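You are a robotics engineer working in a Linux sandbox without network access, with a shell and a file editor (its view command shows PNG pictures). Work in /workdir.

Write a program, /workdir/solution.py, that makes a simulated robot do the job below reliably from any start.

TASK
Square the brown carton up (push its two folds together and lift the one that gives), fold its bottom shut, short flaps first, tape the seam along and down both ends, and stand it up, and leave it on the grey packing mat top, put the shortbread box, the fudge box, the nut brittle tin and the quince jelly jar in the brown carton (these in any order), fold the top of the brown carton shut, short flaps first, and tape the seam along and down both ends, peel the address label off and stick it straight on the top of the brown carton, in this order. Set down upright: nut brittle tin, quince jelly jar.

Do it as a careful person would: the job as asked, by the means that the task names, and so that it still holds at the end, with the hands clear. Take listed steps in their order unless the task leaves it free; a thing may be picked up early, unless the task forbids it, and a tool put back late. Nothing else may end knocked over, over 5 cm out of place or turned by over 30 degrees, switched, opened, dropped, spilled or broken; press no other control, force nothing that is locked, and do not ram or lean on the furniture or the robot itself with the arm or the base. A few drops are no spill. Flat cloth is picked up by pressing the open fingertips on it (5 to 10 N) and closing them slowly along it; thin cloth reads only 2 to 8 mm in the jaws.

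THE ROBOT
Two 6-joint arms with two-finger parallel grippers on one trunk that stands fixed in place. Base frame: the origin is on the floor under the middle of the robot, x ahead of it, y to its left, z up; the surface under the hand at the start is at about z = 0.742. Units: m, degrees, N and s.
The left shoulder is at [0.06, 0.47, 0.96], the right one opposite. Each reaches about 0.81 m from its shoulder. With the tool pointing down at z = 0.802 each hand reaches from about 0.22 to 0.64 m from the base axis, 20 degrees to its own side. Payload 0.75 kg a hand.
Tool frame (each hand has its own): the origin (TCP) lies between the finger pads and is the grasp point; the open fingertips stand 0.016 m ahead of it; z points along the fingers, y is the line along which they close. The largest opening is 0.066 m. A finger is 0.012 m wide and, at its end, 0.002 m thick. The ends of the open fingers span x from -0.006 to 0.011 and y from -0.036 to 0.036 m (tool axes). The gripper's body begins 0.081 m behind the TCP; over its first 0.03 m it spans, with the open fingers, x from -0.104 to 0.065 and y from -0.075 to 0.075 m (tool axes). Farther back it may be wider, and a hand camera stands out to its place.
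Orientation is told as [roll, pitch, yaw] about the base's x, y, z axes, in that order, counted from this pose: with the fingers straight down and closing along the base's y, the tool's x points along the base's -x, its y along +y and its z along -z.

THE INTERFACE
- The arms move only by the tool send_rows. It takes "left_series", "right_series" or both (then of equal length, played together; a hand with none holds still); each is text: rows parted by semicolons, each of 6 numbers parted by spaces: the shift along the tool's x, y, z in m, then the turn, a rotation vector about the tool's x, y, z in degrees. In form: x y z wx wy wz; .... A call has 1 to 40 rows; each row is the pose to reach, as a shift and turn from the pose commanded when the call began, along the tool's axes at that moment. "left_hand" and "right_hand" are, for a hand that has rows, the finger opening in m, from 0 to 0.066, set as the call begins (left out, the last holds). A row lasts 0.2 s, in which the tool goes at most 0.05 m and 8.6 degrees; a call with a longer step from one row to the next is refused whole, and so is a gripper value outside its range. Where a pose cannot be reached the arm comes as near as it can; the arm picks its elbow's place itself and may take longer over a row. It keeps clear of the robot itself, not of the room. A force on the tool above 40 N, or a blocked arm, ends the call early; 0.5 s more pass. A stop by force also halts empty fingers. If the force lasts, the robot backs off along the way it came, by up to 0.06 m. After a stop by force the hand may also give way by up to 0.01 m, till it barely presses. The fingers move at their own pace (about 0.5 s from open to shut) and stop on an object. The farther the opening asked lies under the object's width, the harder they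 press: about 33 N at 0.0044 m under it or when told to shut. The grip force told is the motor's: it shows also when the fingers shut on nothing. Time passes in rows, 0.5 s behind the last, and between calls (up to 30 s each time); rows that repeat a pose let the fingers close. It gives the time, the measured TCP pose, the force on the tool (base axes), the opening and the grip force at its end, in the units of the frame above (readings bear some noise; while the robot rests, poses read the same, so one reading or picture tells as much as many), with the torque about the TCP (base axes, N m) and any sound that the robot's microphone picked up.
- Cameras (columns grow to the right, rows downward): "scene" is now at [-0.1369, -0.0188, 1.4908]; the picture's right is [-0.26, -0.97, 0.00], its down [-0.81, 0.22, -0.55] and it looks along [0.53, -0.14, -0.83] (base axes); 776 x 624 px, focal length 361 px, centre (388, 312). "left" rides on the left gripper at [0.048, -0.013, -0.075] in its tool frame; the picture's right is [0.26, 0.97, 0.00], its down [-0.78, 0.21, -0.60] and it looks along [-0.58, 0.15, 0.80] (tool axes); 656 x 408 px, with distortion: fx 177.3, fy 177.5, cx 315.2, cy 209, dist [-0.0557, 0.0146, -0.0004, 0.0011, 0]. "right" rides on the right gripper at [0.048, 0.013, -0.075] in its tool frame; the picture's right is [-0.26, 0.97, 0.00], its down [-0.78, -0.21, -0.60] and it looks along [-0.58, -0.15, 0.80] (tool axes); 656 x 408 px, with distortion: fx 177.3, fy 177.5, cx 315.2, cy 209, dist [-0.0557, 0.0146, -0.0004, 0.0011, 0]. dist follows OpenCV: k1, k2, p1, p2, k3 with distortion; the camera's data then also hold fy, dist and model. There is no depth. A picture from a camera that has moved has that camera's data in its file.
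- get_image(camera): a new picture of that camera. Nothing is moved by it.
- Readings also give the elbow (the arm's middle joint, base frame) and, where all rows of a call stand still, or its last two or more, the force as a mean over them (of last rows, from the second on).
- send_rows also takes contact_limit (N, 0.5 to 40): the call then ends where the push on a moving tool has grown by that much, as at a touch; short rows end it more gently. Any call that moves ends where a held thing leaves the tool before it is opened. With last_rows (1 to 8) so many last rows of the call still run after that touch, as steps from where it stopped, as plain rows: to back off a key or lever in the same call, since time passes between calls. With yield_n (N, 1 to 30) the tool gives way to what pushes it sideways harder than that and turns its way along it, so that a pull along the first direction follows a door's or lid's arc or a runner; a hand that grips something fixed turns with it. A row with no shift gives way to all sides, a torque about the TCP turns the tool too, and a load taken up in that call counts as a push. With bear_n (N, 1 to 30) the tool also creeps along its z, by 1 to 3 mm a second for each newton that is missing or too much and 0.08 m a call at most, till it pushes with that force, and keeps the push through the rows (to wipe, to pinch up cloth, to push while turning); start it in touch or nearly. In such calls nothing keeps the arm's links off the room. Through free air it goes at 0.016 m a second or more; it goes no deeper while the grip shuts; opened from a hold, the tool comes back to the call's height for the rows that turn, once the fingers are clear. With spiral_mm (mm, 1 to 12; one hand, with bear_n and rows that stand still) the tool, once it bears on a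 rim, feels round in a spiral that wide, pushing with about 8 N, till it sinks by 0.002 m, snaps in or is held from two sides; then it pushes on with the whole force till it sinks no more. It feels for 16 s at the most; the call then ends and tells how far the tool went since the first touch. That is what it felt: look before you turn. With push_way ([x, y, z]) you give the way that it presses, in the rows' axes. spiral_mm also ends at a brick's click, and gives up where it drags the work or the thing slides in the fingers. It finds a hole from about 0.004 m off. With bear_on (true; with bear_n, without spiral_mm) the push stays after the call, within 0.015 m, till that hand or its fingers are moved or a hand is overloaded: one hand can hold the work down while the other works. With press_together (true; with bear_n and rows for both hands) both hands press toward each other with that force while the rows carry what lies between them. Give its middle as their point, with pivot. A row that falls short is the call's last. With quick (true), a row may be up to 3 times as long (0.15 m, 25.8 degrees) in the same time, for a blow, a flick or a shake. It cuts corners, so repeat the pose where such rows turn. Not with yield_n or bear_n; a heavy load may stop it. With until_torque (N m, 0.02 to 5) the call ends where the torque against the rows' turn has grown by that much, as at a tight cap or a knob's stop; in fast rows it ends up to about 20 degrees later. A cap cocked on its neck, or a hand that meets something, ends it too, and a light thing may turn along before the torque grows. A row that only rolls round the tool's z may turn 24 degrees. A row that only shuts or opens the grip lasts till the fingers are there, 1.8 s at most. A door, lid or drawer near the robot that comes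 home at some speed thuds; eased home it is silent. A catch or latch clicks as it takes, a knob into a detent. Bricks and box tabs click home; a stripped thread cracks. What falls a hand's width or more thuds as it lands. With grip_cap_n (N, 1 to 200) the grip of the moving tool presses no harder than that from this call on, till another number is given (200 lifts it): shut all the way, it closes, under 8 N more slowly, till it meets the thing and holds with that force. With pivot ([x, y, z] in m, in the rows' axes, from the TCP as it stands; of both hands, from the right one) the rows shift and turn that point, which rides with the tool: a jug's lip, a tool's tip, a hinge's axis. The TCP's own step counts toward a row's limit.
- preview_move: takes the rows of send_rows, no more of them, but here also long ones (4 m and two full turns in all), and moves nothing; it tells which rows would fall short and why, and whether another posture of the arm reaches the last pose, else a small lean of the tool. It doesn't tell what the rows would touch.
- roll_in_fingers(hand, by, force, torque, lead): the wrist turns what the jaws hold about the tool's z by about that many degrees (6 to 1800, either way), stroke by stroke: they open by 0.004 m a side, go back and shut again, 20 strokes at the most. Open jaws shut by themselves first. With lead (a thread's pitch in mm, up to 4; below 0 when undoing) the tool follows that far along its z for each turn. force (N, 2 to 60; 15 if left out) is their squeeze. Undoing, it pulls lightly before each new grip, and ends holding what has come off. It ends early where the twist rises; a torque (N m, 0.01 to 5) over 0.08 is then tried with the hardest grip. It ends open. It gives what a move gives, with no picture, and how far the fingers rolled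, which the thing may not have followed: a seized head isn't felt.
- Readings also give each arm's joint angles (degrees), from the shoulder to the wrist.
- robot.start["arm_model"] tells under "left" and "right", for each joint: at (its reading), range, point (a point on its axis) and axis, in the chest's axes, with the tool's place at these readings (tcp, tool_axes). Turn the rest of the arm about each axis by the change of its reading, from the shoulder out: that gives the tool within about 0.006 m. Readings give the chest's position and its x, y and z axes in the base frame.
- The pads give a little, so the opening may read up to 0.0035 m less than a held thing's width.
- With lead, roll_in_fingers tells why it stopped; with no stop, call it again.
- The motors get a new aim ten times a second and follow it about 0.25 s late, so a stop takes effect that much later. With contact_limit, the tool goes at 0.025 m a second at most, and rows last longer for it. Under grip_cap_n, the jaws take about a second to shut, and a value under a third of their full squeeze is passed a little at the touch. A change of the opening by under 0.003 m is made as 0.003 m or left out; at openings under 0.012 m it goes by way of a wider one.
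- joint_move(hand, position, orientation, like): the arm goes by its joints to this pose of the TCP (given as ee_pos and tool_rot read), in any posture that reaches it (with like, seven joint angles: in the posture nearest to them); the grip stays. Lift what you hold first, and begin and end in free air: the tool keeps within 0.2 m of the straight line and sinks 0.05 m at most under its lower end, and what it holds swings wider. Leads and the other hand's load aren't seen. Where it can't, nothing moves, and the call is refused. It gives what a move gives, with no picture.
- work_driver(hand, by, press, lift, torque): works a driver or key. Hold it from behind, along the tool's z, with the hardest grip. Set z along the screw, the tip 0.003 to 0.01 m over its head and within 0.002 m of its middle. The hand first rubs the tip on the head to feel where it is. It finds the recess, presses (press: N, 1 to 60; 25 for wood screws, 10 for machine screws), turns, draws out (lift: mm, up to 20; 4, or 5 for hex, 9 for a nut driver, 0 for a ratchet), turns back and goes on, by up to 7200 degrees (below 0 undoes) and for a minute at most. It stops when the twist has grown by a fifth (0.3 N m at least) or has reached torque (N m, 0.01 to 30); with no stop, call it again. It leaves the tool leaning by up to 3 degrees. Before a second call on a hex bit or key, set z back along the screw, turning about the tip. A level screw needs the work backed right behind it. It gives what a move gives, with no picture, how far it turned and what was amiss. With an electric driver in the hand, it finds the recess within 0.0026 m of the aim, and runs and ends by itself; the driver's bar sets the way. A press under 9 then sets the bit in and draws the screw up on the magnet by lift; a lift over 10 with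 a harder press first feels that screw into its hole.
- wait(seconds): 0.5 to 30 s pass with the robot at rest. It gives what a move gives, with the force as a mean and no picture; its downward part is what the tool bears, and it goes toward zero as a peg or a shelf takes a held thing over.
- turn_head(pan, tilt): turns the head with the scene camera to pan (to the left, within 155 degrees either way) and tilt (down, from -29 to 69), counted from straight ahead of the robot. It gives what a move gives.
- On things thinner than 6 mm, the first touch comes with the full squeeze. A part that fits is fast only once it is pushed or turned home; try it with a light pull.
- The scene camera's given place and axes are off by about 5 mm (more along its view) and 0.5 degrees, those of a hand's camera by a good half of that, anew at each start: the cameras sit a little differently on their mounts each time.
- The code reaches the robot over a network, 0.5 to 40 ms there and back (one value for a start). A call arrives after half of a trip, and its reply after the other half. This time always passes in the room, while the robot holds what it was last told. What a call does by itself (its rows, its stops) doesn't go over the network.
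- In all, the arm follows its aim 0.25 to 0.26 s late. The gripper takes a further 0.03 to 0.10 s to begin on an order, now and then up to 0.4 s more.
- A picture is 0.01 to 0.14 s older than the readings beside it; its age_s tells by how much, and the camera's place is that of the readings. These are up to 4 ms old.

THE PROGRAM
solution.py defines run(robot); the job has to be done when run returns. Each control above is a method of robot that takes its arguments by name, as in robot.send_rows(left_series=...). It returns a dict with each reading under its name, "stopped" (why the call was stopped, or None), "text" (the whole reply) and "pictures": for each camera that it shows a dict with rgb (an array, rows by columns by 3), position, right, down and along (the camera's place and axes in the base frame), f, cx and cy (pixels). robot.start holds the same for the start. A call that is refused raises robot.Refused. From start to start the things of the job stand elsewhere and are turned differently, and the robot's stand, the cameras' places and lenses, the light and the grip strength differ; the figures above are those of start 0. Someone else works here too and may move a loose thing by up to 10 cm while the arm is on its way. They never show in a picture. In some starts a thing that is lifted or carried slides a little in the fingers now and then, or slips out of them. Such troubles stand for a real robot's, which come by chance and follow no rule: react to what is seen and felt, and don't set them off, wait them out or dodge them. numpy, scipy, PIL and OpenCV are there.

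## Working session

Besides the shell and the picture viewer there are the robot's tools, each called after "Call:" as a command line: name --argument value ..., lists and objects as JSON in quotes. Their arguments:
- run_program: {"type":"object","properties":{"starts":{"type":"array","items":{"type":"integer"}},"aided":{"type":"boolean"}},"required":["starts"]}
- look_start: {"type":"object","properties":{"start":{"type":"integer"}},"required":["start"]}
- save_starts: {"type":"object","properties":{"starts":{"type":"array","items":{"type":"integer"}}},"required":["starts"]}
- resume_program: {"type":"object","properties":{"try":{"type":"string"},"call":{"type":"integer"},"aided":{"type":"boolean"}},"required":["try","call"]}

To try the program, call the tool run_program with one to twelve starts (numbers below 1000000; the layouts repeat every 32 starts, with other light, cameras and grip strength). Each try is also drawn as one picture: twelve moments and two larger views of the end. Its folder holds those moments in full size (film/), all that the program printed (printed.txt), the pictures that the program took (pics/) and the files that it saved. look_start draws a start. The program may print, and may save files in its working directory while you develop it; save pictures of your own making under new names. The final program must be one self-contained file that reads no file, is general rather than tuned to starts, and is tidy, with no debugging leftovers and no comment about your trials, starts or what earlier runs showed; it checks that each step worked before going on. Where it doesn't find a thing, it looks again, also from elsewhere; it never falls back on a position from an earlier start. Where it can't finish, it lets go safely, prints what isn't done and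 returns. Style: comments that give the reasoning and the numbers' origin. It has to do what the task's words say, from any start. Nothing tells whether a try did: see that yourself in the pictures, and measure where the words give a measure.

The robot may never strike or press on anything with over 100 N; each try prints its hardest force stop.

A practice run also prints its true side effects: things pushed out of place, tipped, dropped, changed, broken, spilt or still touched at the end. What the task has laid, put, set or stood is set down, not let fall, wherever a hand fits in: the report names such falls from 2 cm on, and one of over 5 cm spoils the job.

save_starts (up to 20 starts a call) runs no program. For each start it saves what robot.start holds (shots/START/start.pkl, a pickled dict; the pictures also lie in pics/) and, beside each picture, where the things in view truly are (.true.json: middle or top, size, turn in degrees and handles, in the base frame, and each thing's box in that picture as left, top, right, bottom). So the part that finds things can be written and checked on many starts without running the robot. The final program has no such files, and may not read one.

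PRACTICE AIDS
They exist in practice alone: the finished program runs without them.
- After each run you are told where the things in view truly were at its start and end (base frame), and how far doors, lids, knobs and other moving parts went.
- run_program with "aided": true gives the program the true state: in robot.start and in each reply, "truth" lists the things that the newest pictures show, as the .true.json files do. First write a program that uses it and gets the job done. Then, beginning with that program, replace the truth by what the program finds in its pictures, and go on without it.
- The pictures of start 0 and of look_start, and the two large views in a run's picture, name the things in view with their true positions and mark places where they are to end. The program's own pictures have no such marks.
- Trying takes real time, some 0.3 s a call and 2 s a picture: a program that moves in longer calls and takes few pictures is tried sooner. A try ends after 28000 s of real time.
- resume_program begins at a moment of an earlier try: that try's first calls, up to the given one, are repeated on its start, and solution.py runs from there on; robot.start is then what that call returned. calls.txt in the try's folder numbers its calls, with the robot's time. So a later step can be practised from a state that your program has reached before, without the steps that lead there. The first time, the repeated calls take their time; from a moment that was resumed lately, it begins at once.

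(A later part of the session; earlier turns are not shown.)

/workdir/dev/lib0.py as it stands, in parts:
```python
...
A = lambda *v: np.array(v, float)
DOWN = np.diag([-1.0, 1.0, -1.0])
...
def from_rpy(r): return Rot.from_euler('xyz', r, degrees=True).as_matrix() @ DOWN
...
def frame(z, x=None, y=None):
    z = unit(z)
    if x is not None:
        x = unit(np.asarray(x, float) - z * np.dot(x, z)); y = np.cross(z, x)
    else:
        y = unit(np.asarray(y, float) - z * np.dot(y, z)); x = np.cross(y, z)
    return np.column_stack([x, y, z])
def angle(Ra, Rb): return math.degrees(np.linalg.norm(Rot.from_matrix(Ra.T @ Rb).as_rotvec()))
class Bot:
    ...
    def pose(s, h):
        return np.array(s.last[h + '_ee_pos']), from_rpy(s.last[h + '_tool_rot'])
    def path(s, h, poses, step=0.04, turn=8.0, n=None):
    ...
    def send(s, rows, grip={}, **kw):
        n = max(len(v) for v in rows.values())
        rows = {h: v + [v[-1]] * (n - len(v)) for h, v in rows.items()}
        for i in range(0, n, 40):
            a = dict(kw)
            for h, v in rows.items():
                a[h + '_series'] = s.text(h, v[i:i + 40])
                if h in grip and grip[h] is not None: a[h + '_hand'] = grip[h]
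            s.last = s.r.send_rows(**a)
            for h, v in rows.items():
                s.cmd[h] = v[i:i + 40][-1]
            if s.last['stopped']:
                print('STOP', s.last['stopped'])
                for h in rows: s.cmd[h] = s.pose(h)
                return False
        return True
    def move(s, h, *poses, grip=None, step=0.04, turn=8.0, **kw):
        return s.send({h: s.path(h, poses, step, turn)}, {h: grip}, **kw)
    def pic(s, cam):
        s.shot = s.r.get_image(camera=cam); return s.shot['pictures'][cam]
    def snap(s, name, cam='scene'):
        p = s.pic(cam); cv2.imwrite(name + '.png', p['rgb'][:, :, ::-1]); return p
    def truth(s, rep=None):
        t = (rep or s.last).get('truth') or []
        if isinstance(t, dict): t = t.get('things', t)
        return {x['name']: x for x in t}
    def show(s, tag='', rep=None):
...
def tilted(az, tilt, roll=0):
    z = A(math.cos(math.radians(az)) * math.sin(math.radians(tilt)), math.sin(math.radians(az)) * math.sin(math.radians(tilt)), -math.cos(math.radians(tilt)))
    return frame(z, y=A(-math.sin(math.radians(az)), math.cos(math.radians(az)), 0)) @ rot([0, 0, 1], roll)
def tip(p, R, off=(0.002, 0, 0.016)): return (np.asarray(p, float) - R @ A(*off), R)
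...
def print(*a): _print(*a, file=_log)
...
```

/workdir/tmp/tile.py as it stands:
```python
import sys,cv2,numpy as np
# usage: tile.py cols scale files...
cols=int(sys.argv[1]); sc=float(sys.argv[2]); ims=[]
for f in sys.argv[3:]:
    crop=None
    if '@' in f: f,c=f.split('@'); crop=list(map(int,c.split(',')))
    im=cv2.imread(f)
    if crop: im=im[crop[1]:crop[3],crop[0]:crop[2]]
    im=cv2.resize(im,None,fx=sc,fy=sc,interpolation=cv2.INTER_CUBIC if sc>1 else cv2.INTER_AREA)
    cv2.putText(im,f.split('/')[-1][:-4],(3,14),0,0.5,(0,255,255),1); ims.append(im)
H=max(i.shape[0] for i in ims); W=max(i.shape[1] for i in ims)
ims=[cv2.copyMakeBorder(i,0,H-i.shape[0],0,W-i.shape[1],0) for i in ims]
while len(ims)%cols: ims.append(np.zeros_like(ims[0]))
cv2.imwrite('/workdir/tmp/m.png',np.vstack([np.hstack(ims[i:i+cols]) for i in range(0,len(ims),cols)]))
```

Call:
run_program --starts '[14]' --aided true

```text
start 14: the program ran to its end; ended at 28 s after 28 calls; force stops 3, the hardest at 40 N; side effects: parcel back is still touched; parcel left is still touched; parcel jelly is still touched; picture: runs/008_start14/film.png
truly, at the start (base frame, m): brown carton middle [0.41, 0.015, 0.743], turned -90.0 degrees; grey packing mat top top [0.41, -0.06, 0.741], turned -90.0 degrees; shortbread box middle [0.325, 0.3, 0.76], turned -2.0 degrees; brown carton inside top [0.365, 0.015, 0.82], turned -90.0 degrees; fudge box middle [0.285, 0.201, 0.758], turned 89.0 degrees; nut brittle tin middle [0.405, 0.205, 0.771], turned -90.0 degrees; quince jelly jar middle [0.435, 0.3, 0.769], turned -90.0 degrees; address label middle [0.53, 0.25, 0.815], turned -90.0 degrees; brown carton front bottom flap middle [0.321, 0.015, 0.743], turned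 to 0.0 degrees (shut 90.0, open 0.0); brown carton back bottom flap middle [0.321, -0.135, 0.752], turned to 0.0 degrees (shut 90.0, open 0.0); brown carton left bottom flap middle [0.325, 0.05, 0.75], turned to 0.0 degrees (shut 90.0, open 0.0); brown carton back wall middle [0.41, -0.135, 0.752], turned to 178.0 degrees (shut 90.0, open 0.0); brown carton left wall middle [0.41, 0.05, 0.75], turned to 2.0 degrees (shut 90.0, open 0.0); brown carton front top flap middle [0.499, 0.015, 0.743], turned to 0.0 degrees (shut 90.0, open 0.0); brown carton left top flap middle [0.495, 0.05, 0.75], turned to 0.0 degrees (shut 90.0, open 0.0); brown carton back top flap middle [0.499, -0.135, 0.752], turned to 0.0 degrees (shut 90.0, open 0.0)
truly, at the end (base frame, m): brown carton middle [0.44, 0.017, 0.743], turned -88.0 degrees; grey packing mat top top [0.41, -0.06, 0.741], turned -90.0 degrees; shortbread box middle [0.325, 0.3, 0.76], turned -2.0 degrees; brown carton inside top [0.396, 0.015, 0.82], turned -88.0 degrees; fudge box middle [0.285, 0.201, 0.758], turned 89.0 degrees; nut brittle tin middle [0.405, 0.205, 0.771], turned -90.0 degrees; quince jelly jar middle [0.446, 0.302, 0.769], turned -85.0 degrees; address label middle [0.53, 0.25, 0.815], turned -90.0 degrees; brown carton left wall middle [0.439, 0.052, 0.75], turned to 2.0 degrees (shut 90.0, open 0.0); brown carton right wall middle [0.447, -0.169, 0.746], turned to 2.0 degrees (shut 90.0, open 0.0); brown carton right bottom flap middle [0.362, -0.171, 0.746], turned to 0.1 degrees (shut 90.0, open 0.0); brown carton left bottom flap middle [0.354, 0.049, 0.75], turned to -0.0 degrees (shut 90.0, open 0.0); red tape gun middle [0.434, -0.38, 0.769], turned 6.0 degrees; brown carton back wall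 middle [0.445, -0.133, 0.752], turned to 178.0 degrees (shut 90.0, open 0.0); brown carton left top flap middle [0.524, 0.054, 0.75], turned to 0.0 degrees (shut 90.0, open 0.0); brown carton right top flap middle [0.531, -0.166, 0.746], turned to 0.0 degrees (shut 90.0, open 0.0)
truly, parts that move: brown carton front bottom flap turns from 90 (shut) to 0 (open) degrees: 0 at the start, 0 to 0.1 on the way, 0.1 at the end; brown carton back bottom flap turns from 90 (shut) to 0 (open) degrees: 0 at the start, 0 to 0 on the way, 0 at the end; brown carton left bottom flap turns from 90 (shut) to 0 (open) degrees: 0 at the start, 0 to 0 on the way, -0 at the end; brown carton back wall turns from 90 (shut) to 0 (open) degrees: 178 at the start, 178 to 178 on the way, 178 at the end; brown carton left wall turns from 90 (shut) to 0 (open) degrees: 2 at the start, 2 to 2 on the way, 2 at the end; brown carton front top flap turns from 90 (shut) to 0 (open) degrees: 0 at the start, 0 to 0 on the way, 0 at the end; brown carton left top flap turns from 90 (shut) to 0 (open) degrees: 0 at the start, 0 to 0 on the way, 0 at the end; brown carton back top flap turns from 90 (shut) to 0 (open) degrees: 0 at the start, 0 to 0 on the way, 0 at the end
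```

```bash
cd /workdir; R=$(ls -d runs/*|tail -1); cut -c1-200 $R/log.txt | sed 's/array//g'
```

```text
[38.2, 18.3, 0.0, 102.7, 32.3, 45.5, 108.1] [22.7, 9.6, 0.0, 117.2, 36.3, 48.9, 89.0]
pre t=6 Bw178 Lw2.0 rton[0.41, 0.015, 0.743] y-90 t0 | l e[-1  0 -1] F[-2  0  2] r e[-1  1  6] F[-2 -2  2]
down t=9 Bw178 Lw2.0 rton[0.41, 0.015, 0.743] y-90 t0 | l e[ -7 -13   7] F[-6 -2 17] r e[ 0 16 21] F[-10   1  25]
[([ 0.4116, -0.2471,  0.756 ]), ([0.4092, 0.1279, 0.7486])]
push t=10 Bw178 Lw2.0 rton[0.41, 0.015, 0.743] y-90 t0 | l e[-5 -3  6] F[-12   9  19] r e[ 6  3 20] F[-13  -6  28]
[([ 0.4175, -0.2464,  0.7554]), ([0.4111, 0.1266, 0.7474])]
STOP stopped in row 3 (right hand): the force on the tool passed its limit at 40 N (the readings are from after the stop); the commanded pose is now the measured one
push t=12 Bw178 Lw2.0 rton[0.414, 0.015, 0.743] y-90 t0 | l e[0 0 0] F[-4  4  7] r e[0 0 0] F[-2 -2  5]
[([ 0.4204, -0.246 ,  0.7556]), ([0.4163, 0.1262, 0.7478])]
push t=13 Bw178 Lw2.0 rton[0.418, 0.015, 0.743] y-90 t0 | l e[ 4 11  1] F[-7 11  6] r e[  3 -14   1] F[-3 -9  5]
[([ 0.4233, -0.2465,  0.756 ]), ([0.4201, 0.1264, 0.7483])]
push t=14 Bw178 Lw2.0 rton[0.425, 0.015, 0.743] y-90 t0 | l e[10 22  1] F[-9 18 11] r e[ 11 -28   1] F[ -7 -18  11]
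[([ 0.4315, -0.2463,  0.7566]), ([0.4268, 0.1256, 0.7484])]
down t=16 Bw178 Lw2.0 Rw2.0 rton[0.417, 0.017, 0.743] y-90 t0 | l e[ 5 -3  3] F[ 6 -4  1] r e[14  9 17] F[ 4  3 23]
[([ 0.4142, -0.2512,  0.7525]), ([0.4104, 0.1326, 0.7468])]
push t=18 Bw178 Lw2.0 Rw2.0 rton[0.417, 0.017, 0.743] y-90 t0 | l e[6 7 3] F[-4  6  7] r e[15 -4 16] F[-2 -4 22]
[([ 0.4151, -0.2506,  0.7515]), ([0.4112, 0.1317, 0.7471])]
push t=19 Bw178 Lw2.0 Rw2.0 rton[0.417, 0.015, 0.743] y-90 t0 | l e[ 6 14  3] F[-10  16  12] r e[ 18 -16  16] F[-10 -14  29]
[([ 0.4181, -0.2487,  0.7515]), ([0.4116, 0.1278, 0.747 ])]
STOP stopped in row 3 (right hand): the force on the tool passed its limit at 40 N (the readings are from after the stop); the commanded pose is now the measured one
push t=20 Bw178 Lw2.0 Rw2.0 rton[0.422, 0.015, 0.743] y-90 t0 | l e[0 0 0] F[0 2 6] r e[0 0 0] F[2 0 4]
[([ 0.4226, -0.2485,  0.7516]), ([0.4156, 0.1273, 0.7476])]
push t=21 Bw178 Lw2.0 Rw2.0 rton[0.425, 0.015, 0.743] y-90 t0 | l e[ 4 11  0] F[-8 12  7] r e[  2 -14   0] F[-4 -9  7]
[([ 0.4243, -0.2489,  0.7515]), ([0.4194, 0.1268, 0.7479])]
down t=24 Bw178 Lw2.0 Rw2.0 rton[0.422, 0.016, 0.743] y-90 t0 | l e[ 4 -5  3] F[ 6 -5  1] r e[-7  3 -5] F[ 0  1 -3]
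[([ 0.4058, -0.2545,  0.7509]), ([0.4088, 0.1327, 0.7469])]
push t=25 Bw178 Lw2.0 Rw2.0 rton[0.422, 0.018, 0.743] y-90 t0 | l e[4 6 3] F[-4  6  5] r e[-6 -3 -3] F[-1 -1  1]
[([ 0.4078, -0.2457,  0.7533]), ([0.4095, 0.1319, 0.7471])]
push t=26 Bw178 Lw2.0 Rw2.0 rton[0.428, 0.017, 0.743] y-89 t0 | l e[ 9 14  4] F[-8 13 10] r e[  1 -15  -1] F[ -6 -11   6]
[([ 0.415 , -0.2437,  0.7557]), ([0.4141, 0.1293, 0.7474])]
push t=27 Bw178 Lw2.0 Rw2.0 rton[0.433, 0.017, 0.743] y-88 t0 | l e[13 24  4] F[-11  24  17] r e[  7 -29   0] F[ -8 -22  11]
[([ 0.4209, -0.2445,  0.7557]), ([0.419 , 0.1284, 0.7473])]
STOP stopped in row 3 (left hand): the force on the tool passed its limit at 40 N (the readings are from after the stop); the commanded pose is now the measured one
push t=28 Bw178 Lw2.0 Rw2.0 rton[0.44, 0.017, 0.743] y-88 t0 | l e[0 0 0] F[-3  3  6] r e[0 0 0] F[1 0 5]
[([ 0.4284, -0.2445,  0.7561]), ([0.4253, 0.1278, 0.7477])]
```

```bash
cd /workdir; cat > dev/e4.py <<'E'
def run(robot):
    b = Bot(robot)
    robot.turn_head(pan=-5, tilt=50)
    X, yL = 0.46, 0.08; Y = yL - 0.255; hx = X - 0.051; hz = 0.752
    RL = tilted(-90, 0, 45)
    Rf = lambda t: frame([math.sin(math.radians(t)), 0, -math.cos(math.radians(t))], x=[0, -1, 0])
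    RR = Rf(40); w = 0.05; O = (0.002, w / 2 + 0.001, 0.016)
    b.send({'right': b.path('right', [([0.36, Y, 0.95], RR), tip([hx - 0.09, Y, 0.77], RR, O)]), 'left': b.path('left', [([0.42, 0.1, 0.95], RL), tip([X, yL - 0.02, 0.78], RL)])}, {'left': 0.0, 'right': w})
    b.show('pre'); print(b.last['right_joint angles'])
    b.send({'right': b.path('right', [tip([hx - 0.09, Y, 0.738], RR, O)], step=0.01), 'left': b.path('left', [tip([X, yL - 0.02, 0.74], RL)], step=0.01)}); b.show('down')
    T = lambda: print('   tip', b.pose('right')[0] + b.pose('right')[1] @ A(*O))
    T()
    b.move('right', tip([hx - 0.066, Y, 0.740], RR, O), step=0.005); b.show('in'); T()
    def arc(a, r=0.062, R=RR): return tip([hx - r * math.cos(math.radians(a)), Y, hz + r * math.sin(math.radians(a))], R, O)
    for a in (0, 15, 30, 45):
        b.move('right', arc(a), step=0.005); b.show('a%d' % a); T()
    b.snap('a1')
    b.move('right', arc(30), arc(15, 0.08), arc(20, 0.1), step=0.01); b.show('rel')
    b.last = robot.wait(seconds=3); b.show('wait')
    a = -b.truth()['brown carton back bottom flap']['now']
    b.move('right', arc(a - 12, 0.09), arc(a - 12, 0.06), arc(35, 0.05), step=0.01); b.show('re')
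    O2 = (0.002, 0, 0.016)
    g = tip([hx - 0.02 * math.cos(math.radians(50)) + 0, Y, hz + 0.02 * math.sin(math.radians(50))], RR, O2)
    b.move('right', g, step=0.01, grip=0.02); b.show('deep')
    b.move('right', (None, None), grip=0.0); b.show('grip'); print(b.last['right_opening'])
    p = b.cmd['right'][0].copy()
    for th in (8, 16, 30, 45):
        t = math.radians(th)
        b.move('right', (p + A(0, 0.15 * (1 - math.cos(t)), 0.15 * math.sin(t)), None), step=0.01); b.show('lift%d' % th)
        if th in (16, 45): b.snap('b%d' % th)
    b.move('right', (None, None), grip=0.04); b.show('open')
    b.move('right', (b.cmd['right'][0] - 0.1 * RR[:, 2], None)); b.show('away')
    b.last = robot.wait(seconds=3); b.show('wait'); b.snap('c')
E
cat dev/lib0.py dev/e4.py > solution.py
```

```text
(no output)
```

Call:
run_program --starts '[3]' --aided true

```text
start 3: the program ran to its end; ended at 36 s after 24 calls; force stops 2, the hardest at 40 N; side effects: none; picture: runs/009_start3/film.png
truly, at the start (base frame, m): grey packing mat top top [0.46, -0.11, 0.741], turned -90.0 degrees; shortbread box middle [0.375, 0.25, 0.76], turned -2.0 degrees; brown carton inside top [0.415, -0.035, 0.82], turned -90.0 degrees; fudge box middle [0.316, 0.156, 0.758], turned 25.0 degrees; nut brittle tin middle [0.424, 0.127, 0.771], turned -161.0 degrees; quince jelly jar middle [0.48, 0.274, 0.769], turned -54.0 degrees; address label middle [0.58, 0.2, 0.815], turned -90.0 degrees; brown carton front bottom flap middle [0.371, -0.035, 0.743], turned to 0.0 degrees (shut 90.0, open 0.0); brown carton left bottom flap middle [0.375, 0.0, 0.75], turned to 0.0 degrees (shut 90.0, open 0.0); brown carton back bottom flap middle [0.371, -0.185,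 0.752], turned to 0.0 degrees (shut 90.0, open 0.0); brown carton left wall middle [0.46, 0.0, 0.75], turned to 2.0 degrees (shut 90.0, open 0.0); brown carton back wall middle [0.46, -0.185, 0.752], turned to 178.0 degrees (shut 90.0, open 0.0); label feeder middle [0.606, 0.2, 0.777], turned -90.0 degrees; brown carton left top flap middle [0.545, 0.0, 0.75], turned to 0.0 degrees (shut 90.0, open 0.0); brown carton front top flap middle [0.549, -0.035, 0.743], turned to 0.0 degrees (shut 90.0, open 0.0); brown carton back top flap middle [0.549, -0.185, 0.752], turned to 0.0 degrees (shut 90.0, open 0.0)
truly, at the end (base frame, m): grey packing mat top top [0.46, -0.11, 0.741], turned -90.0 degrees; shortbread box middle [0.375, 0.25, 0.76], turned -2.0 degrees; brown carton inside top [0.427, -0.04, 0.82], turned -84.0 degrees; fudge box middle [0.316, 0.156, 0.758], turned 25.0 degrees; nut brittle tin middle [0.424, 0.127, 0.771], turned -161.0 degrees; quince jelly jar middle [0.48, 0.274, 0.769], turned -54.0 degrees; address label middle [0.58, 0.2, 0.815], turned -90.0 degrees; brown carton left wall middle [0.468, -0.001, 0.75], turned to 2.0 degrees (shut 90.0, open 0.0); brown carton left bottom flap middle [0.383, -0.01, 0.75], turned to 0.0 degrees (shut 90.0, open 0.0); brown carton left top flap middle [0.552, 0.008, 0.75], turned to 0.0 degrees (shut 90.0, open 0.0); brown carton front bottom flap middle [0.383, -0.045, 0.743], turned to 0.0 degrees (shut 90.0, open 0.0); brown carton front top flap middle [0.56, -0.027, 0.743], turned to 0.1 degrees (shut 90.0, open 0.0); label feeder middle [0.606, 0.2, 0.777], turned -90.0 degrees; brown carton back bottom flap middle [0.399, -0.194, 0.753], turned to -0.5 degrees (shut 90.0, open 0.0); brown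 carton back wall middle [0.487, -0.185, 0.752], turned to 178.0 degrees (shut 90.0, open 0.0); brown carton back top flap middle [0.575, -0.176, 0.752], turned to 0.0 degrees (shut 90.0, open 0.0)
truly, parts that move: brown carton front bottom flap turns from 90 (shut) to 0 (open) degrees: 0 at the start, 0 to 0 on the way, 0 at the end; brown carton left bottom flap turns from 90 (shut) to 0 (open) degrees: 0 at the start, 0 to 0 on the way, 0 at the end; brown carton back bottom flap turns from 90 (shut) to 0 (open) degrees: 0 at the start, -2.2 to 0 on the way, -0.5 at the end; brown carton left wall turns from 90 (shut) to 0 (open) degrees: 2 at the start, 2 to 2 on the way, 2 at the end; brown carton back wall turns from 90 (shut) to 0 (open) degrees: 178 at the start, 178 to 178 on the way, 178 at the end; brown carton left top flap turns from 90 (shut) to 0 (open) degrees: 0 at the start, 0 to 0 on the way, 0 at the end; brown carton front top flap turns from 90 (shut) to 0 (open) degrees: 0 at the start, 0 to 0.1 on the way, 0.1 at the end; brown carton back top flap turns from 90 (shut) to 0 (open) degrees: 0 at the start, 0 to 0 on the way, 0 at the end
```

```bash
cd /workdir; R=$(ls -d runs/*|tail -1); cut -c1-200 $R/log.txt | sed 's/array//g'; python3 tmp/tile.py 2 1.5 $R/{a1,b16,b45,c}.png@200,150,600,420
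```

```text
pre t=6 Bw178 Lw2.0 | l e[-1  0  1] F[-7  7  1] r e[4 5 9] F[0 1 2]
[64.4, 22.9, 0.0, 124.9, -74.6, 37.0, 39.2]
down t=8 Bw178 Lw2.0 | l e[ 2 -4 11] F[-3  4 11] r e[2 2 5] F[0 0 2]
   tip [ 0.3214 -0.1721  0.7433]
STOP stopped in row 5 (right hand): the force on the tool passed its limit at 40 N (the readings are from after the stop); the commanded pose is now the measured one
in t=9 Bw178 Lw2.0 | l e[ 2 -4 12] F[-2  2  4] r e[0 0 0] F[1 3 0]
   tip [ 0.3285 -0.1671  0.7433]
a0 t=11 Bw178 Lw2.0 | l e[ 2 -4 12] F[0 1 1] r e[-6 -5 -8] F[-2  0 -4]
   tip [ 0.3406 -0.1808  0.7442]
a15 t=12 Bb-2 Bw178 Lw2.0 | l e[ 2 -4 12] F[1 0 3] r e[ -6  -5 -10] F[-1  0 -4]
   tip [ 0.3428 -0.1809  0.7578]
a30 t=14 Bb-1 Bw178 Lw2.0 | l e[ 2 -4 12] F[0 0 0] r e[-5 -5 -9] F[ 0 -1 -4]
   tip [ 0.3499 -0.1804  0.7741]
a45 t=15 Bb-1 Bw178 Lw2.0 | l e[ 2 -4 12] F[0 0 0] r e[-6 -5 -9] F[ 0 -1 -4]
   tip [ 0.3591 -0.1803  0.7872]
rel t=17 Bb-1 Bw178 Lw2.0 | l e[ 2 -4 12] F[0 0 0] r e[ 0 -1 -4] F[ 3  4 -3]
wait t=21 Bb-1 Bw178 Lw2.0 | l e[ 2 -4 12] F[0 0 1] r e[ 0 -1 -4] F[ 2  3 -4]
STOP stopped in row 9 (right hand): the force on the tool passed its limit at 40 N (the readings are from after the stop); the commanded pose is now the measured one
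re t=23 Bb-1 Bw178 Lw2.0 | l e[ 2 -4 12] F[0 1 0] r e[0 0 0] F[0 1 0]
deep t=24 Bw178 Lw2.0 | l e[ 2 -4 12] F[-1  0  0] r e[-3 -3  1] F[-3 -4  2]
grip t=25 Bw178 Lw2.0 | l e[ 2 -4 12] F[ 0  1 -1] r e[-3 -3  1] F[-1 -2  1]
0.0
lift8 t=27 Bw178 Lw2.0 | l e[ 2 -4 12] F[0 0 1] r e[ -4  -5 -10] F[ 1 -1 -3]
lift16 t=28 Bw178 Lw2.0 | l e[ 2 -4 12] F[0 1 0] r e[ -3  -6 -11] F[-1 -1 -4]
lift30 t=29 Bw178 Lw2.0 | l e[ 2 -4 12] F[0 1 0] r e[ -3  -6 -10] F[ 0 -1 -4]
lift45 t=30 Bw178 Lw2.0 | l e[ 2 -4 12] F[ 0  1 -1] r e[ -2  -6 -12] F[ 0  0 -4]
open t=31 Bw178 Lw2.0 | l e[ 2 -4 12] F[0 1 0] r e[ -2  -5 -12] F[ 0  0 -4]
away t=32 Bw178 Lw2.0 | l e[ 2 -4 12] F[-1  0  0] r e[ 1  1 -8] F[ 2  5 -2]
wait t=36 Bw178 Lw2.0 | l e[ 2 -4 12] F[-1  1  1] r e[ 0  0 -8] F[ 2  5 -1]
```

```bash
cd /workdir; cat > dev/kin.py <<'E'
UPPER, FORE, HAND, BEND = math.hypot(0.3, 0.06), 0.3, 0.2, math.atan2(0.06, 0.3)
SIDE = {'left': 1, 'right': -1}
SIGN = {'left': A(-1, 1, 1, -1, 1, -1), 'right': A(1, 1, 1, 1, 1, 1)}
def Rz(a): c, s = math.cos(a), math.sin(a); return np.array([[c, -s, 0], [s, c, 0], [0, 0, 1]])
def Ry(a): c, s = math.cos(a), math.sin(a); return np.array([[c, 0, s], [0, 1, 0], [-s, 0, c]])
def fk(h, q, links=False):
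    q = np.radians(q) * SIGN[h]
    sh = A(0.06, 0.47 * SIDE[h], 0.96); R = Rz(q[0])
    el = sh + R @ Ry(q[1] + BEND)[:, 2] * UPPER
    R = R @ Ry(q[1] + q[2]); wr = el + R[:, 2] * FORE
    R = R @ Rz(q[3]) @ Ry(q[4]) @ Rz(q[5])
    return (sh, el, wr, wr + R[:, 2] * HAND, R) if links else (wr + R[:, 2] * HAND, R)
LO, HI = A(-175, -104, 2, -175, -105, -175), A(175, 70, 178, 175, 126, 175)
def ik_all(h, p, R):
    d = np.asarray(p) - R[:, 2] * HAND - A(0.06, 0.47 * SIDE[h], 0.96)
    D = np.linalg.norm(d); c = (D * D - UPPER ** 2 - FORE ** 2) / (2 * UPPER * FORE)
    if abs(c) > 1: return []
    e = math.acos(c); q0 = math.atan2(d[1], d[0])
    q1 = math.atan2(math.hypot(d[0], d[1]), d[2]) - math.atan2(FORE * math.sin(e), UPPER + FORE * c) - BEND
    q2 = e + BEND
    W = (Rz(q0) @ Ry(q1 + q2)).T @ R; out = []
    for s in (1, -1):
        q4 = s * math.acos(np.clip(W[2, 2], -1, 1))
        q3 = math.atan2(s * W[1, 2], s * W[0, 2]); q5 = math.atan2(s * W[2, 1], -s * W[2, 0])
        out.append(np.degrees(A(q0, q1, q2, q3, q4, q5)) * SIGN[h])
    return out
def ik(h, p, R, near=None):
    s = ik_all(h, p, R)
    if not s: return None
    if near is None: return s[0]
    s = [near + (q - near + 180) % 360 - 180 for q in s]
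    return min(s, key=lambda q: np.abs(q - near).sum())
def margin(q): return -99 if q is None else min((q - LO).min(), (HI - q).min())
def joints(rep, h): return np.delete(np.array(rep[h + '_joint angles']), 2)
E
cat dev/lib0.py dev/kin.py > tmp/L.py; cd tmp; python3 - <<'E'
from L import *
import builtins; print=builtins.print
for h,q,p,r in [('left',[49.5,-12,115.1,103.3,41.9,-108.9],[0.2471,0.0511,1.1942],[17.3,-88.9,-107.3]),('right',[51.6,-9.6,111.2,105,40.1,-19.2],[0.2478,-0.0332,1.2074],[90.6,-0.3,0.1]),('left',[37.1,41.2,67.3,-14.8,57.3,43.2],[0.5465,0.156,0.8632],[1.2,-19.4,-0.6])]:
    P,R=fk(h,q); print(P-p, angle(R,from_rpy(r)), ik(h,A(*p),from_rpy(r),A(*q)))
E
```

```text
[ 0.0001 -0.0004 -0.0001] 0.06648972667252206 [  49.4845  -12.0961  115.2061  103.3858   41.8854 -108.9508]
[ 0.0001  0.0007 -0.    ] 0.0674191139903878 [ 51.5309  -9.6936 111.3307 105.0766  40.2176 -19.2534]
[ 0.0005 -0.0004 -0.0008] 0.04163137513774004 [ 37.0842  40.9902  67.5292 -14.7609  57.2552  43.1532]
```

```bash
cd /workdir; sed -i "s/for h in rows: s.cmd\[h\] = s.pose(h)/for h in s.cmd: s.cmd[h] = s.pose(h)/" dev/lib0.py; cat > dev/e5.py <<'E'
import pickle
def run(robot):
    b = Bot(robot); rng = np.random.default_rng(int(abs(robot.start['left_ee_pos'][0]) * 1e4)); D = []; t0 = time.time()
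    robot.turn_head(pan=-5, tilt=50)
    H = {'left': A(0.36, 0.25, 1.0), 'right': A(0.36, -0.25, 1.0)}
    for h in H:
        b.last = robot.joint_move(hand=h, position=list(H[h]), orientation=[0, 0, 0]); b.cmd[h] = (H[h], DOWN)
    D.append((dict(b.cmd), {k: v for k, v in b.last.items() if k != 'pictures'}, None))
    for i in range(40):
        g = {}
        for h in H:
            while True:
                if i % 4 == 0:
                    p = A(rng.uniform(0.3, 0.52), SIDE[h] * rng.uniform(0.13, 0.35), rng.uniform(0.93, 1.03)); R = from_rpy([rng.uniform(-35, 35), rng.uniform(-35, 10), rng.uniform(-50, 50)])
                else:
                    sc = (0.03, 0.01, 0.004)[i % 4 - 1]
                    p = b.cmd[h][0] + rng.normal(size=3) * sc * A(1, 1, 0.6); R = b.cmd[h][1]
                q = ik(h, p, R)
                if margin(q) > 8 and q[4] > 25 and q[2] > 30 and abs(p[1]) > 0.12 and p[2] > 0.9: break
            g[h] = b.path(h, [(p, R)])
        b.send(g); pics = None
        if i % 8 == 0: pics = {h: (b.pic(h), b.truth(b.shot)) for h in H}
        D.append((dict(b.cmd), {k: v for k, v in b.last.items() if k != 'pictures'}, pics))
    pickle.dump(D, open('D.pkl', 'wb')); print(time.time() - t0, t0)
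E
cat dev/lib0.py dev/kin.py dev/e5.py > solution.py
```

```text
(no output)
```

Call:
run_program --starts '[3,14,26]' --aided true

```text
start 3: the program ran to its end; ended at 46 s after 53 calls; force stops 0; side effects: none; picture: runs/010_start3/film.png
truly, at the start (base frame, m): grey packing mat top top [0.46, -0.11, 0.741], turned -90.0 degrees; shortbread box middle [0.375, 0.25, 0.76], turned -2.0 degrees; brown carton inside top [0.415, -0.035, 0.82], turned -90.0 degrees; fudge box middle [0.316, 0.156, 0.758], turned 25.0 degrees; nut brittle tin middle [0.424, 0.127, 0.771], turned -161.0 degrees; quince jelly jar middle [0.48, 0.274, 0.769], turned -54.0 degrees; address label middle [0.58, 0.2, 0.815], turned -90.0 degrees; brown carton front bottom flap middle [0.371, -0.035, 0.743], turned to 0.0 degrees (shut 90.0, open 0.0); brown carton left bottom flap middle [0.375, 0.0, 0.75], turned to 0.0 degrees (shut 90.0, open 0.0); brown carton back bottom flap middle [0.371, -0.185, 0.752], turned to 0.0 degrees (shut 90.0, open 0.0); brown carton left wall middle [0.46, 0.0, 0.75], turned to 2.0 degrees (shut 90.0, open 0.0); brown carton back wall middle [0.46, -0.185, 0.752], turned to 178.0 degrees (shut 90.0, open 0.0); label feeder middle [0.606, 0.2, 0.777], turned -90.0 degrees; brown carton left top flap middle [0.545, 0.0, 0.75], turned to 0.0 degrees (shut 90.0, open 0.0); brown carton front top flap middle [0.549, -0.035, 0.743], turned to 0.0 degrees (shut 90.0, open 0.0); brown carton back top flap middle [0.549, -0.185, 0.752], turned to 0.0 degrees (shut 90.0, open 0.0)
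truly, at the end (base frame, m): grey packing mat top top [0.46, -0.11, 0.741], turned -90.0 degrees; shortbread box middle [0.375, 0.25, 0.76], turned -2.0 degrees; brown carton inside top [0.415, -0.035, 0.82], turned -90.0 degrees; fudge box middle [0.316, 0.156, 0.758], turned 25.0 degrees; nut brittle tin middle [0.424, 0.127, 0.771], turned -161.0 degrees; quince jelly jar middle [0.48, 0.274, 0.769], turned -54.0 degrees; address label middle [0.58, 0.2, 0.815], turned -90.0 degrees; label feeder middle [0.606, 0.2, 0.777], turned -90.0 degrees; brown carton back bottom flap middle [0.371, -0.185, 0.752], turned to 0.0 degrees (shut 90.0, open 0.0); brown carton left wall middle [0.46, 0.0, 0.75], turned to 2.0 degrees (shut 90.0, open 0.0); brown carton left bottom flap middle [0.375, 0.0, 0.75], turned to 0.0 degrees (shut 90.0, open 0.0); brown carton left top flap middle [0.545, 0.0, 0.75], turned to 0.0 degrees (shut 90.0, open 0.0); brown carton front bottom flap middle [0.371, -0.035, 0.743], turned to 0.0 degrees (shut 90.0, open 0.0); brown carton back wall middle [0.46, -0.185, 0.752], turned to 178.0 degrees (shut 90.0, open 0.0); brown carton front top flap middle [0.549, -0.035, 0.743], turned to 0.0 degrees (shut 90.0, open 0.0); red tape gun middle [0.479, -0.413, 0.769], turned 5.0 degrees
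truly, parts that move: brown carton front bottom flap turns from 90 (shut) to 0 (open) degrees: 0 at the start, 0 to 0 on the way, 0 at the end; brown carton left bottom flap turns from 90 (shut) to 0 (open) degrees: 0 at the start, 0 to 0 on the way, 0 at the end; brown carton back bottom flap turns from 90 (shut) to 0 (open) degrees: 0 at the start, 0 to 0 on the way, 0 at the end; brown carton left wall turns from 90 (shut) to 0 (open) degrees: 2 at the start, 2 to 2 on the way, 2 at the end; brown carton back wall turns from 90 (shut) to 0 (open) degrees: 178 at the start, 178 to 178 on the way, 178 at the end; brown carton left top flap turns from 90 (shut) to 0 (open) degrees: 0 at the start, 0 to 0 on the way, 0 at the end; brown carton front top flap turns from 90 (shut) to 0 (open) degrees: 0 at the start, 0 to 0 on the way, 0 at the end; brown carton back top flap turns from 90 (shut) to 0 (open) degrees: 0 at the start, 0 to 0 on the way, 0 at the end

start 14: the program ran to its end; ended at 46 s after 53 calls; force stops 0; side effects: none; picture: runs/010_start14/film.png
truly, at the start (base frame, m): brown carton middle [0.41, 0.015, 0.743], turned -90.0 degrees; grey packing mat top top [0.41, -0.06, 0.741], turned -90.0 degrees; shortbread box middle [0.325, 0.3, 0.76], turned -2.0 degrees; brown carton inside top [0.365, 0.015, 0.82], turned -90.0 degrees; fudge box middle [0.285, 0.201, 0.758], turned 89.0 degrees; nut brittle tin middle [0.405, 0.205, 0.771], turned -90.0 degrees; quince jelly jar middle [0.435, 0.3, 0.769], turned -90.0 degrees; address label middle [0.53, 0.25, 0.815], turned -90.0 degrees; brown carton front bottom flap middle [0.321, 0.015, 0.743], turned to 0.0 degrees (shut 90.0, open 0.0); brown carton back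 bottom flap middle [0.321, -0.135, 0.752], turned to 0.0 degrees (shut 90.0, open 0.0); brown carton left bottom flap middle [0.325, 0.05, 0.75], turned to 0.0 degrees (shut 90.0, open 0.0); brown carton back wall middle [0.41, -0.135, 0.752], turned to 178.0 degrees (shut 90.0, open 0.0); brown carton left wall middle [0.41, 0.05, 0.75], turned to 2.0 degrees (shut 90.0, open 0.0); brown carton front top flap middle [0.499, 0.015, 0.743], turned to 0.0 degrees (shut 90.0, open 0.0); brown carton left top flap middle [0.495, 0.05, 0.75], turned to 0.0 degrees (shut 90.0, open 0.0); brown carton back top flap middle [0.499, -0.135, 0.752], turned to 0.0 degrees (shut 90.0, open 0.0)
truly, at the end (base frame, m): brown carton middle [0.41, 0.015, 0.743], turned -90.0 degrees; grey packing mat top top [0.41, -0.06, 0.741], turned -90.0 degrees; shortbread box middle [0.325, 0.3, 0.76], turned -2.0 degrees; brown carton inside top [0.365, 0.015, 0.82], turned -90.0 degrees; fudge box middle [0.285, 0.201, 0.758], turned 89.0 degrees; nut brittle tin middle [0.405, 0.205, 0.771], turned -90.0 degrees; quince jelly jar middle [0.435, 0.3, 0.769], turned -90.0 degrees; address label middle [0.53, 0.25, 0.815], turned -90.0 degrees; red tape gun middle [0.429, -0.363, 0.769], turned 5.0 degrees; brown carton right bottom flap middle [0.325, -0.17, 0.746], turned to -0.0 degrees (shut 90.0, open 0.0); brown carton back wall middle [0.41, -0.135, 0.752], turned to 178.0 degrees (shut 90.0, open 0.0); brown carton back bottom flap middle [0.321, -0.135, 0.752], turned to 0.0 degrees (shut 90.0, open 0.0); brown carton left bottom flap middle [0.325, 0.05, 0.75], turned to 0.0 degrees (shut 90.0, open 0.0); brown carton left wall middle [0.41, 0.05, 0.75], turned to 2.0 degrees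 (shut 90.0, open 0.0); brown carton front bottom flap middle [0.321, 0.015, 0.743], turned to 0.0 degrees (shut 90.0, open 0.0); brown carton back top flap middle [0.499, -0.135, 0.752], turned to 0.0 degrees (shut 90.0, open 0.0)
truly, parts that move: brown carton front bottom flap turns from 90 (shut) to 0 (open) degrees: 0 at the start, 0 to 0 on the way, 0 at the end; brown carton back bottom flap turns from 90 (shut) to 0 (open) degrees: 0 at the start, 0 to 0 on the way, 0 at the end; brown carton left bottom flap turns from 90 (shut) to 0 (open) degrees: 0 at the start, 0 to 0 on the way, 0 at the end; brown carton back wall turns from 90 (shut) to 0 (open) degrees: 178 at the start, 178 to 178 on the way, 178 at the end; brown carton left wall turns from 90 (shut) to 0 (open) degrees: 2 at the start, 2 to 2 on the way, 2 at the end; brown carton front top flap turns from 90 (shut) to 0 (open) degrees: 0 at the start, 0 to 0 on the way, 0 at the end; brown carton left top flap turns from 90 (shut) to 0 (open) degrees: 0 at the start, 0 to 0 on the way, 0 at the end; brown carton back top flap turns from 90 (shut) to 0 (open) degrees: 0 at the start, 0 to 0 on the way, 0 at the end

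start 26: the program ran to its end; ended at 49 s after 53 calls; force stops 0; side effects: none; picture: runs/010_start26/film.png
truly, at the start (base frame, m): grey packing mat top top [0.46, -0.11, 0.741], turned -90.0 degrees; shortbread box middle [0.315, 0.218, 0.76], turned 80.0 degrees; brown carton inside top [0.415, -0.035, 0.82], turned -90.0 degrees; fudge box middle [0.446, 0.148, 0.758], turned -69.0 degrees; nut brittle tin middle [0.624, 0.066, 0.772], turned 6.0 degrees; quince jelly jar middle [0.51, 0.304, 0.769], turned 175.0 degrees; address label middle [0.58, 0.2, 0.815], turned -90.0 degrees; brown carton back bottom flap middle [0.371, -0.185, 0.752], turned to 0.0 degrees (shut 90.0, open 0.0); brown carton front bottom flap middle [0.371, -0.035, 0.743], turned to 0.0 degrees (shut 90.0, open 0.0); brown carton back wall middle [0.46, -0.185, 0.752], turned to 178.0 degrees (shut 90.0, open 0.0); brown carton left bottom flap middle [0.375, 0.0, 0.75], turned to 0.0 degrees (shut 90.0, open 0.0); brown carton left wall middle [0.46, 0.0, 0.75], turned to 2.0 degrees (shut 90.0, open 0.0); brown carton back top flap middle [0.549, -0.185, 0.752], turned to 0.0 degrees (shut 90.0, open 0.0); brown carton front top flap middle [0.549, -0.035, 0.743], turned to 0.0 degrees (shut 90.0, open 0.0); brown carton left top flap middle [0.545, 0.0, 0.75], turned to 0.0 degrees (shut 90.0, open 0.0); red tape gun middle [0.479, -0.413, 0.769], turned 5.0 degrees
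truly, at the end (base frame, m): brown carton middle [0.46, -0.035, 0.743], turned -90.0 degrees; grey packing mat top top [0.46, -0.11, 0.741], turned -90.0 degrees; shortbread box middle [0.315, 0.218, 0.76], turned 80.0 degrees; brown carton inside top [0.415, -0.035, 0.82], turned -90.0 degrees; fudge box middle [0.446, 0.148, 0.758], turned -69.0 degrees; nut brittle tin middle [0.624, 0.066, 0.772], turned 6.0 degrees; quince jelly jar middle [0.51, 0.304, 0.769], turned 175.0 degrees; address label middle [0.58, 0.2, 0.815], turned -90.0 degrees; brown carton back top flap middle [0.549, -0.185, 0.752], turned to 0.0 degrees (shut 90.0, open 0.0); brown carton back wall middle [0.46, -0.185, 0.752], turned to 178.0 degrees (shut 90.0, open 0.0); brown carton back bottom flap middle [0.371, -0.185, 0.752], turned to 0.0 degrees (shut 90.0, open 0.0); brown carton front top flap middle [0.549, -0.035, 0.743], turned to 0.0 degrees (shut 90.0, open 0.0); red tape gun middle [0.479, -0.413, 0.769], turned 5.0 degrees; brown carton left top flap middle [0.545, 0.0, 0.75], turned to 0.0 degrees (shut 90.0, open 0.0); carton leaflet middle [0.789, -0.13, 0.873], turned -90.0 degrees; brown carton left wall middle [0.46, 0.0, 0.75], turned to 2.0 degrees (shut 90.0, open 0.0)
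truly, parts that move: brown carton back bottom flap turns from 90 (shut) to 0 (open) degrees: 0 at the start, 0 to 0 on the way, 0 at the end; brown carton front bottom flap turns from 90 (shut) to 0 (open) degrees: 0 at the start, 0 to 0 on the way, 0 at the end; brown carton back wall turns from 90 (shut) to 0 (open) degrees: 178 at the start, 178 to 178 on the way, 178 at the end; brown carton left bottom flap turns from 90 (shut) to 0 (open) degrees: 0 at the start, 0 to 0 on the way, 0 at the end; brown carton left wall turns from 90 (shut) to 0 (open) degrees: 2 at the start, 2 to 2 on the way, 2 at the end; brown carton back top flap turns from 90 (shut) to 0 (open) degrees: 0 at the start, 0 to 0 on the way, 0 at the end; brown carton front top flap turns from 90 (shut) to 0 (open) degrees: 0 at the start, 0 to 0 on the way, 0 at the end; brown carton left top flap turns from 90 (shut) to 0 (open) degrees: 0 at the start, 0 to 0 on the way, 0 at the end
```

```bash
cd /workdir; ls -d runs/*|tail -3; for R in $(ls -d runs/*|tail -3); do cat $R/log.txt; done
```

```text
runs/010_start14
runs/010_start26
runs/010_start3
68.99565577507019 1798330227.4154332
77.69342875480652 1798330228.5408323
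72.33765769004822 1798330220.8074398
```

```bash
cd /workdir/tmp; cat > an1.py <<'E'
from L import *
import builtins,pickle; print=builtins.print
np.set_printoptions(precision=2)
from scipy.optimize import minimize
for s in (3,14,26):
    D=pickle.load(open(f'../runs/010_start{s}/D.pkl','rb'))
    for h in ('left','right'):
        QC=[];QM=[]
        for c,r,_ in D:
            qm=joints(r,h); QC.append(ik(h,*c[h],qm)); QM.append(ik(h,np.array(r[h+'_ee_pos']),from_rpy(r[h+'_tool_rot']),qm))
        QC=np.array(QC);QM=np.array(QM);E=QM-QC; d=np.diff(QC,axis=0); dm=np.diff(QM,axis=0)
        o=[]
        for j in range(6):
            up=E[1:,j][d[:,j]>1.5]; dn=E[1:,j][d[:,j]<-1.5]
            o.append('%.2f(%.2f)/%.2f(%.2f)'%(up.mean(),up.std(),dn.mean(),dn.std()))
        print(s,h,' '.join(o))
        if s==3 and h=='right':
            for i in range(12): print(d[i][:3],dm[i][:3],E[i+1])
E
python3 an1.py
```

```text
3 left -0.08(0.09)/0.03(0.17) 0.12(0.30)/1.22(0.56) 0.09(0.41)/1.15(0.40) -0.40(0.29)/0.22(0.24) -0.29(0.16)/0.09(0.42) -0.11(0.19)/0.26(0.30)
3 right 0.01(0.14)/0.16(0.16) 0.22(0.31)/1.41(0.54) -0.22(0.25)/0.91(0.39) -0.58(0.26)/0.00(0.13) -0.08(0.25)/0.28(0.30) 0.09(0.16)/0.41(0.18)
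[14.73 -9.15 20.63] [14.74 -9.34 20.67] [ 0.14  1.35 -0.12 -0.18  0.43  0.22]
[-3.58 -3.88  3.74] [-3.43 -3.82  3.65] [ 0.29  1.42 -0.21 -0.42  0.29  0.61]
[ 3.45 -1.81  2.81] [ 3.26 -1.91  2.64] [ 0.1   1.32 -0.37 -0.09  0.23  0.1 ]
[ 0.77  0.23 -0.62] [0.76 0.04 0.05] [ 0.09  1.13  0.31 -0.08  0.17  0.16]
[-17.54   8.48  -8.1 ] [-17.22   8.02  -7.71] [ 0.41  0.68  0.69 -0.27 -0.36  0.25]
[-1.6   6.9  -6.08] [-1.94  6.48 -5.86] [ 0.08  0.26  0.91 -0.48  0.12  0.33]
[-0.58 -1.18  1.95] [-0.56  0.2   0.64] [ 0.1   1.65 -0.39 -0.43  0.28  0.21]
[-0.59  0.26 -0.66] [-0.56 -0.02  0.12] [ 0.13  1.37  0.39 -0.28 -0.11  0.11]
[ -2.51   1.11 -12.71] [ -2.57   0.05 -12.32] [ 0.07  0.31  0.78 -0.16  0.23  0.14]
[ 3.18 -1.36  5.33] [ 2.95 -0.1   4.21] [-0.16  1.58 -0.34 -0.08  0.71 -0.1 ]
[ 0.59  0.84 -3.22] [ 0.46  0.   -2.01] [-0.29  0.74  0.86  0.08  0.21 -0.27]
[0.8  0.7  0.15] [ 0.89  0.32 -0.2 ] [-0.21  0.36  0.51 -0.11  0.7  -0.01]
14 left -0.07(0.11)/0.11(0.12) 0.25(0.20)/1.43(0.34) -0.06(0.18)/0.91(0.19) -0.17(0.17)/0.21(0.17) -0.30(0.19)/0.10(0.24) -0.13(0.13)/0.18(0.09)
14 right -0.07(0.16)/-0.04(0.18) 0.02(0.18)/1.36(0.32) 0.18(0.37)/1.35(0.32) -0.25(0.18)/0.55(0.13) -0.57(0.24)/-0.07(0.31) -0.26(0.20)/0.13(0.21)
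26 left -0.04(0.18)/0.21(0.20) 0.12(0.11)/1.15(0.41) 0.17(0.22)/1.19(0.23) -0.07(0.29)/0.26(0.30) -0.40(0.23)/0.13(0.26) -0.12(0.32)/0.34(0.22)
26 right -0.16(0.15)/0.02(0.09) 0.27(0.16)/1.58(0.28) 0.02(0.24)/0.89(0.31) -0.24(0.16)/0.25(0.19) -0.16(0.20)/0.21(0.24) -0.30(0.21)/0.04(0.22)
```

```bash
cd /workdir/tmp; cat > an2.py <<'E'
from L import *
import builtins,pickle; print=builtins.print
from scipy.optimize import least_squares
def proj(c,P,dR=np.eye(3),dp=np.zeros(3)):
    M=np.array([c['right'],c['down'],c['along']])@dR.T
    v=(np.asarray(P)-c['position']-dp)@M.T; x=v[...,0]/v[...,2]; y=v[...,1]/v[...,2]
    if 'dist' in c:
        k1,k2,p1,p2,k3=c['dist']; r=x*x+y*y; g=1+k1*r+k2*r*r
        x,y=x*g+2*p1*x*y+p2*(r+2*x*x), y*g+p1*(r+2*y*y)+2*p2*x*y
    return np.stack([c['cx']+c['f']*x,c['cy']+c.get('fy',c['f'])*y],-1)
if __name__=='__main__':
  ims=[]
  for s in (3,14,26):
    D=pickle.load(open(f'../runs/010_start{s}/D.pkl','rb'))
    X,yL={3:(0.46,0.075),14:(0.41,0.125),26:(0.46,0.075)}[s]
    for i in (1,17,33):
        c,t=D[i][2]['right']
        if s==3 and i==1: print(list(t.values())[:2])
        im=c['rgb'][:,:,::-1].copy()
        for y0,y1,z in ((yL,yL-0.37,0.753),):
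            P=np.array([[X-0.126,y0,z],[X+0.126,y0,z],[X+0.126,y1,z],[X-0.126,y1,z],[X-0.126,y0,z]])
            P=np.vstack([np.linspace(P[k],P[k+1],20) for k in range(4)])
            cv2.polylines(im,[np.int32(proj(c,P))],False,(255,0,0),1)
        ims.append(im[:300,100:620])
  cv2.imwrite('m.png',np.vstack([np.hstack(ims[i:i+3]) for i in (0,3,6)]))
E
python3 an2.py
```

```text
[{'name': 'brown carton', 'centre': [0.46, -0.035, 0.743], 'size': [0.22, 0.101, 0.004], 'yaw': -90.0, 'tilt': 0, 'foot_top_z': [0.741, 0.745]}, {'name': 'grey packing mat top', 'top': [0.46, -0.11, 0.741], 'size': [0.42, 0.3], 'yaw': -90.0}]
```

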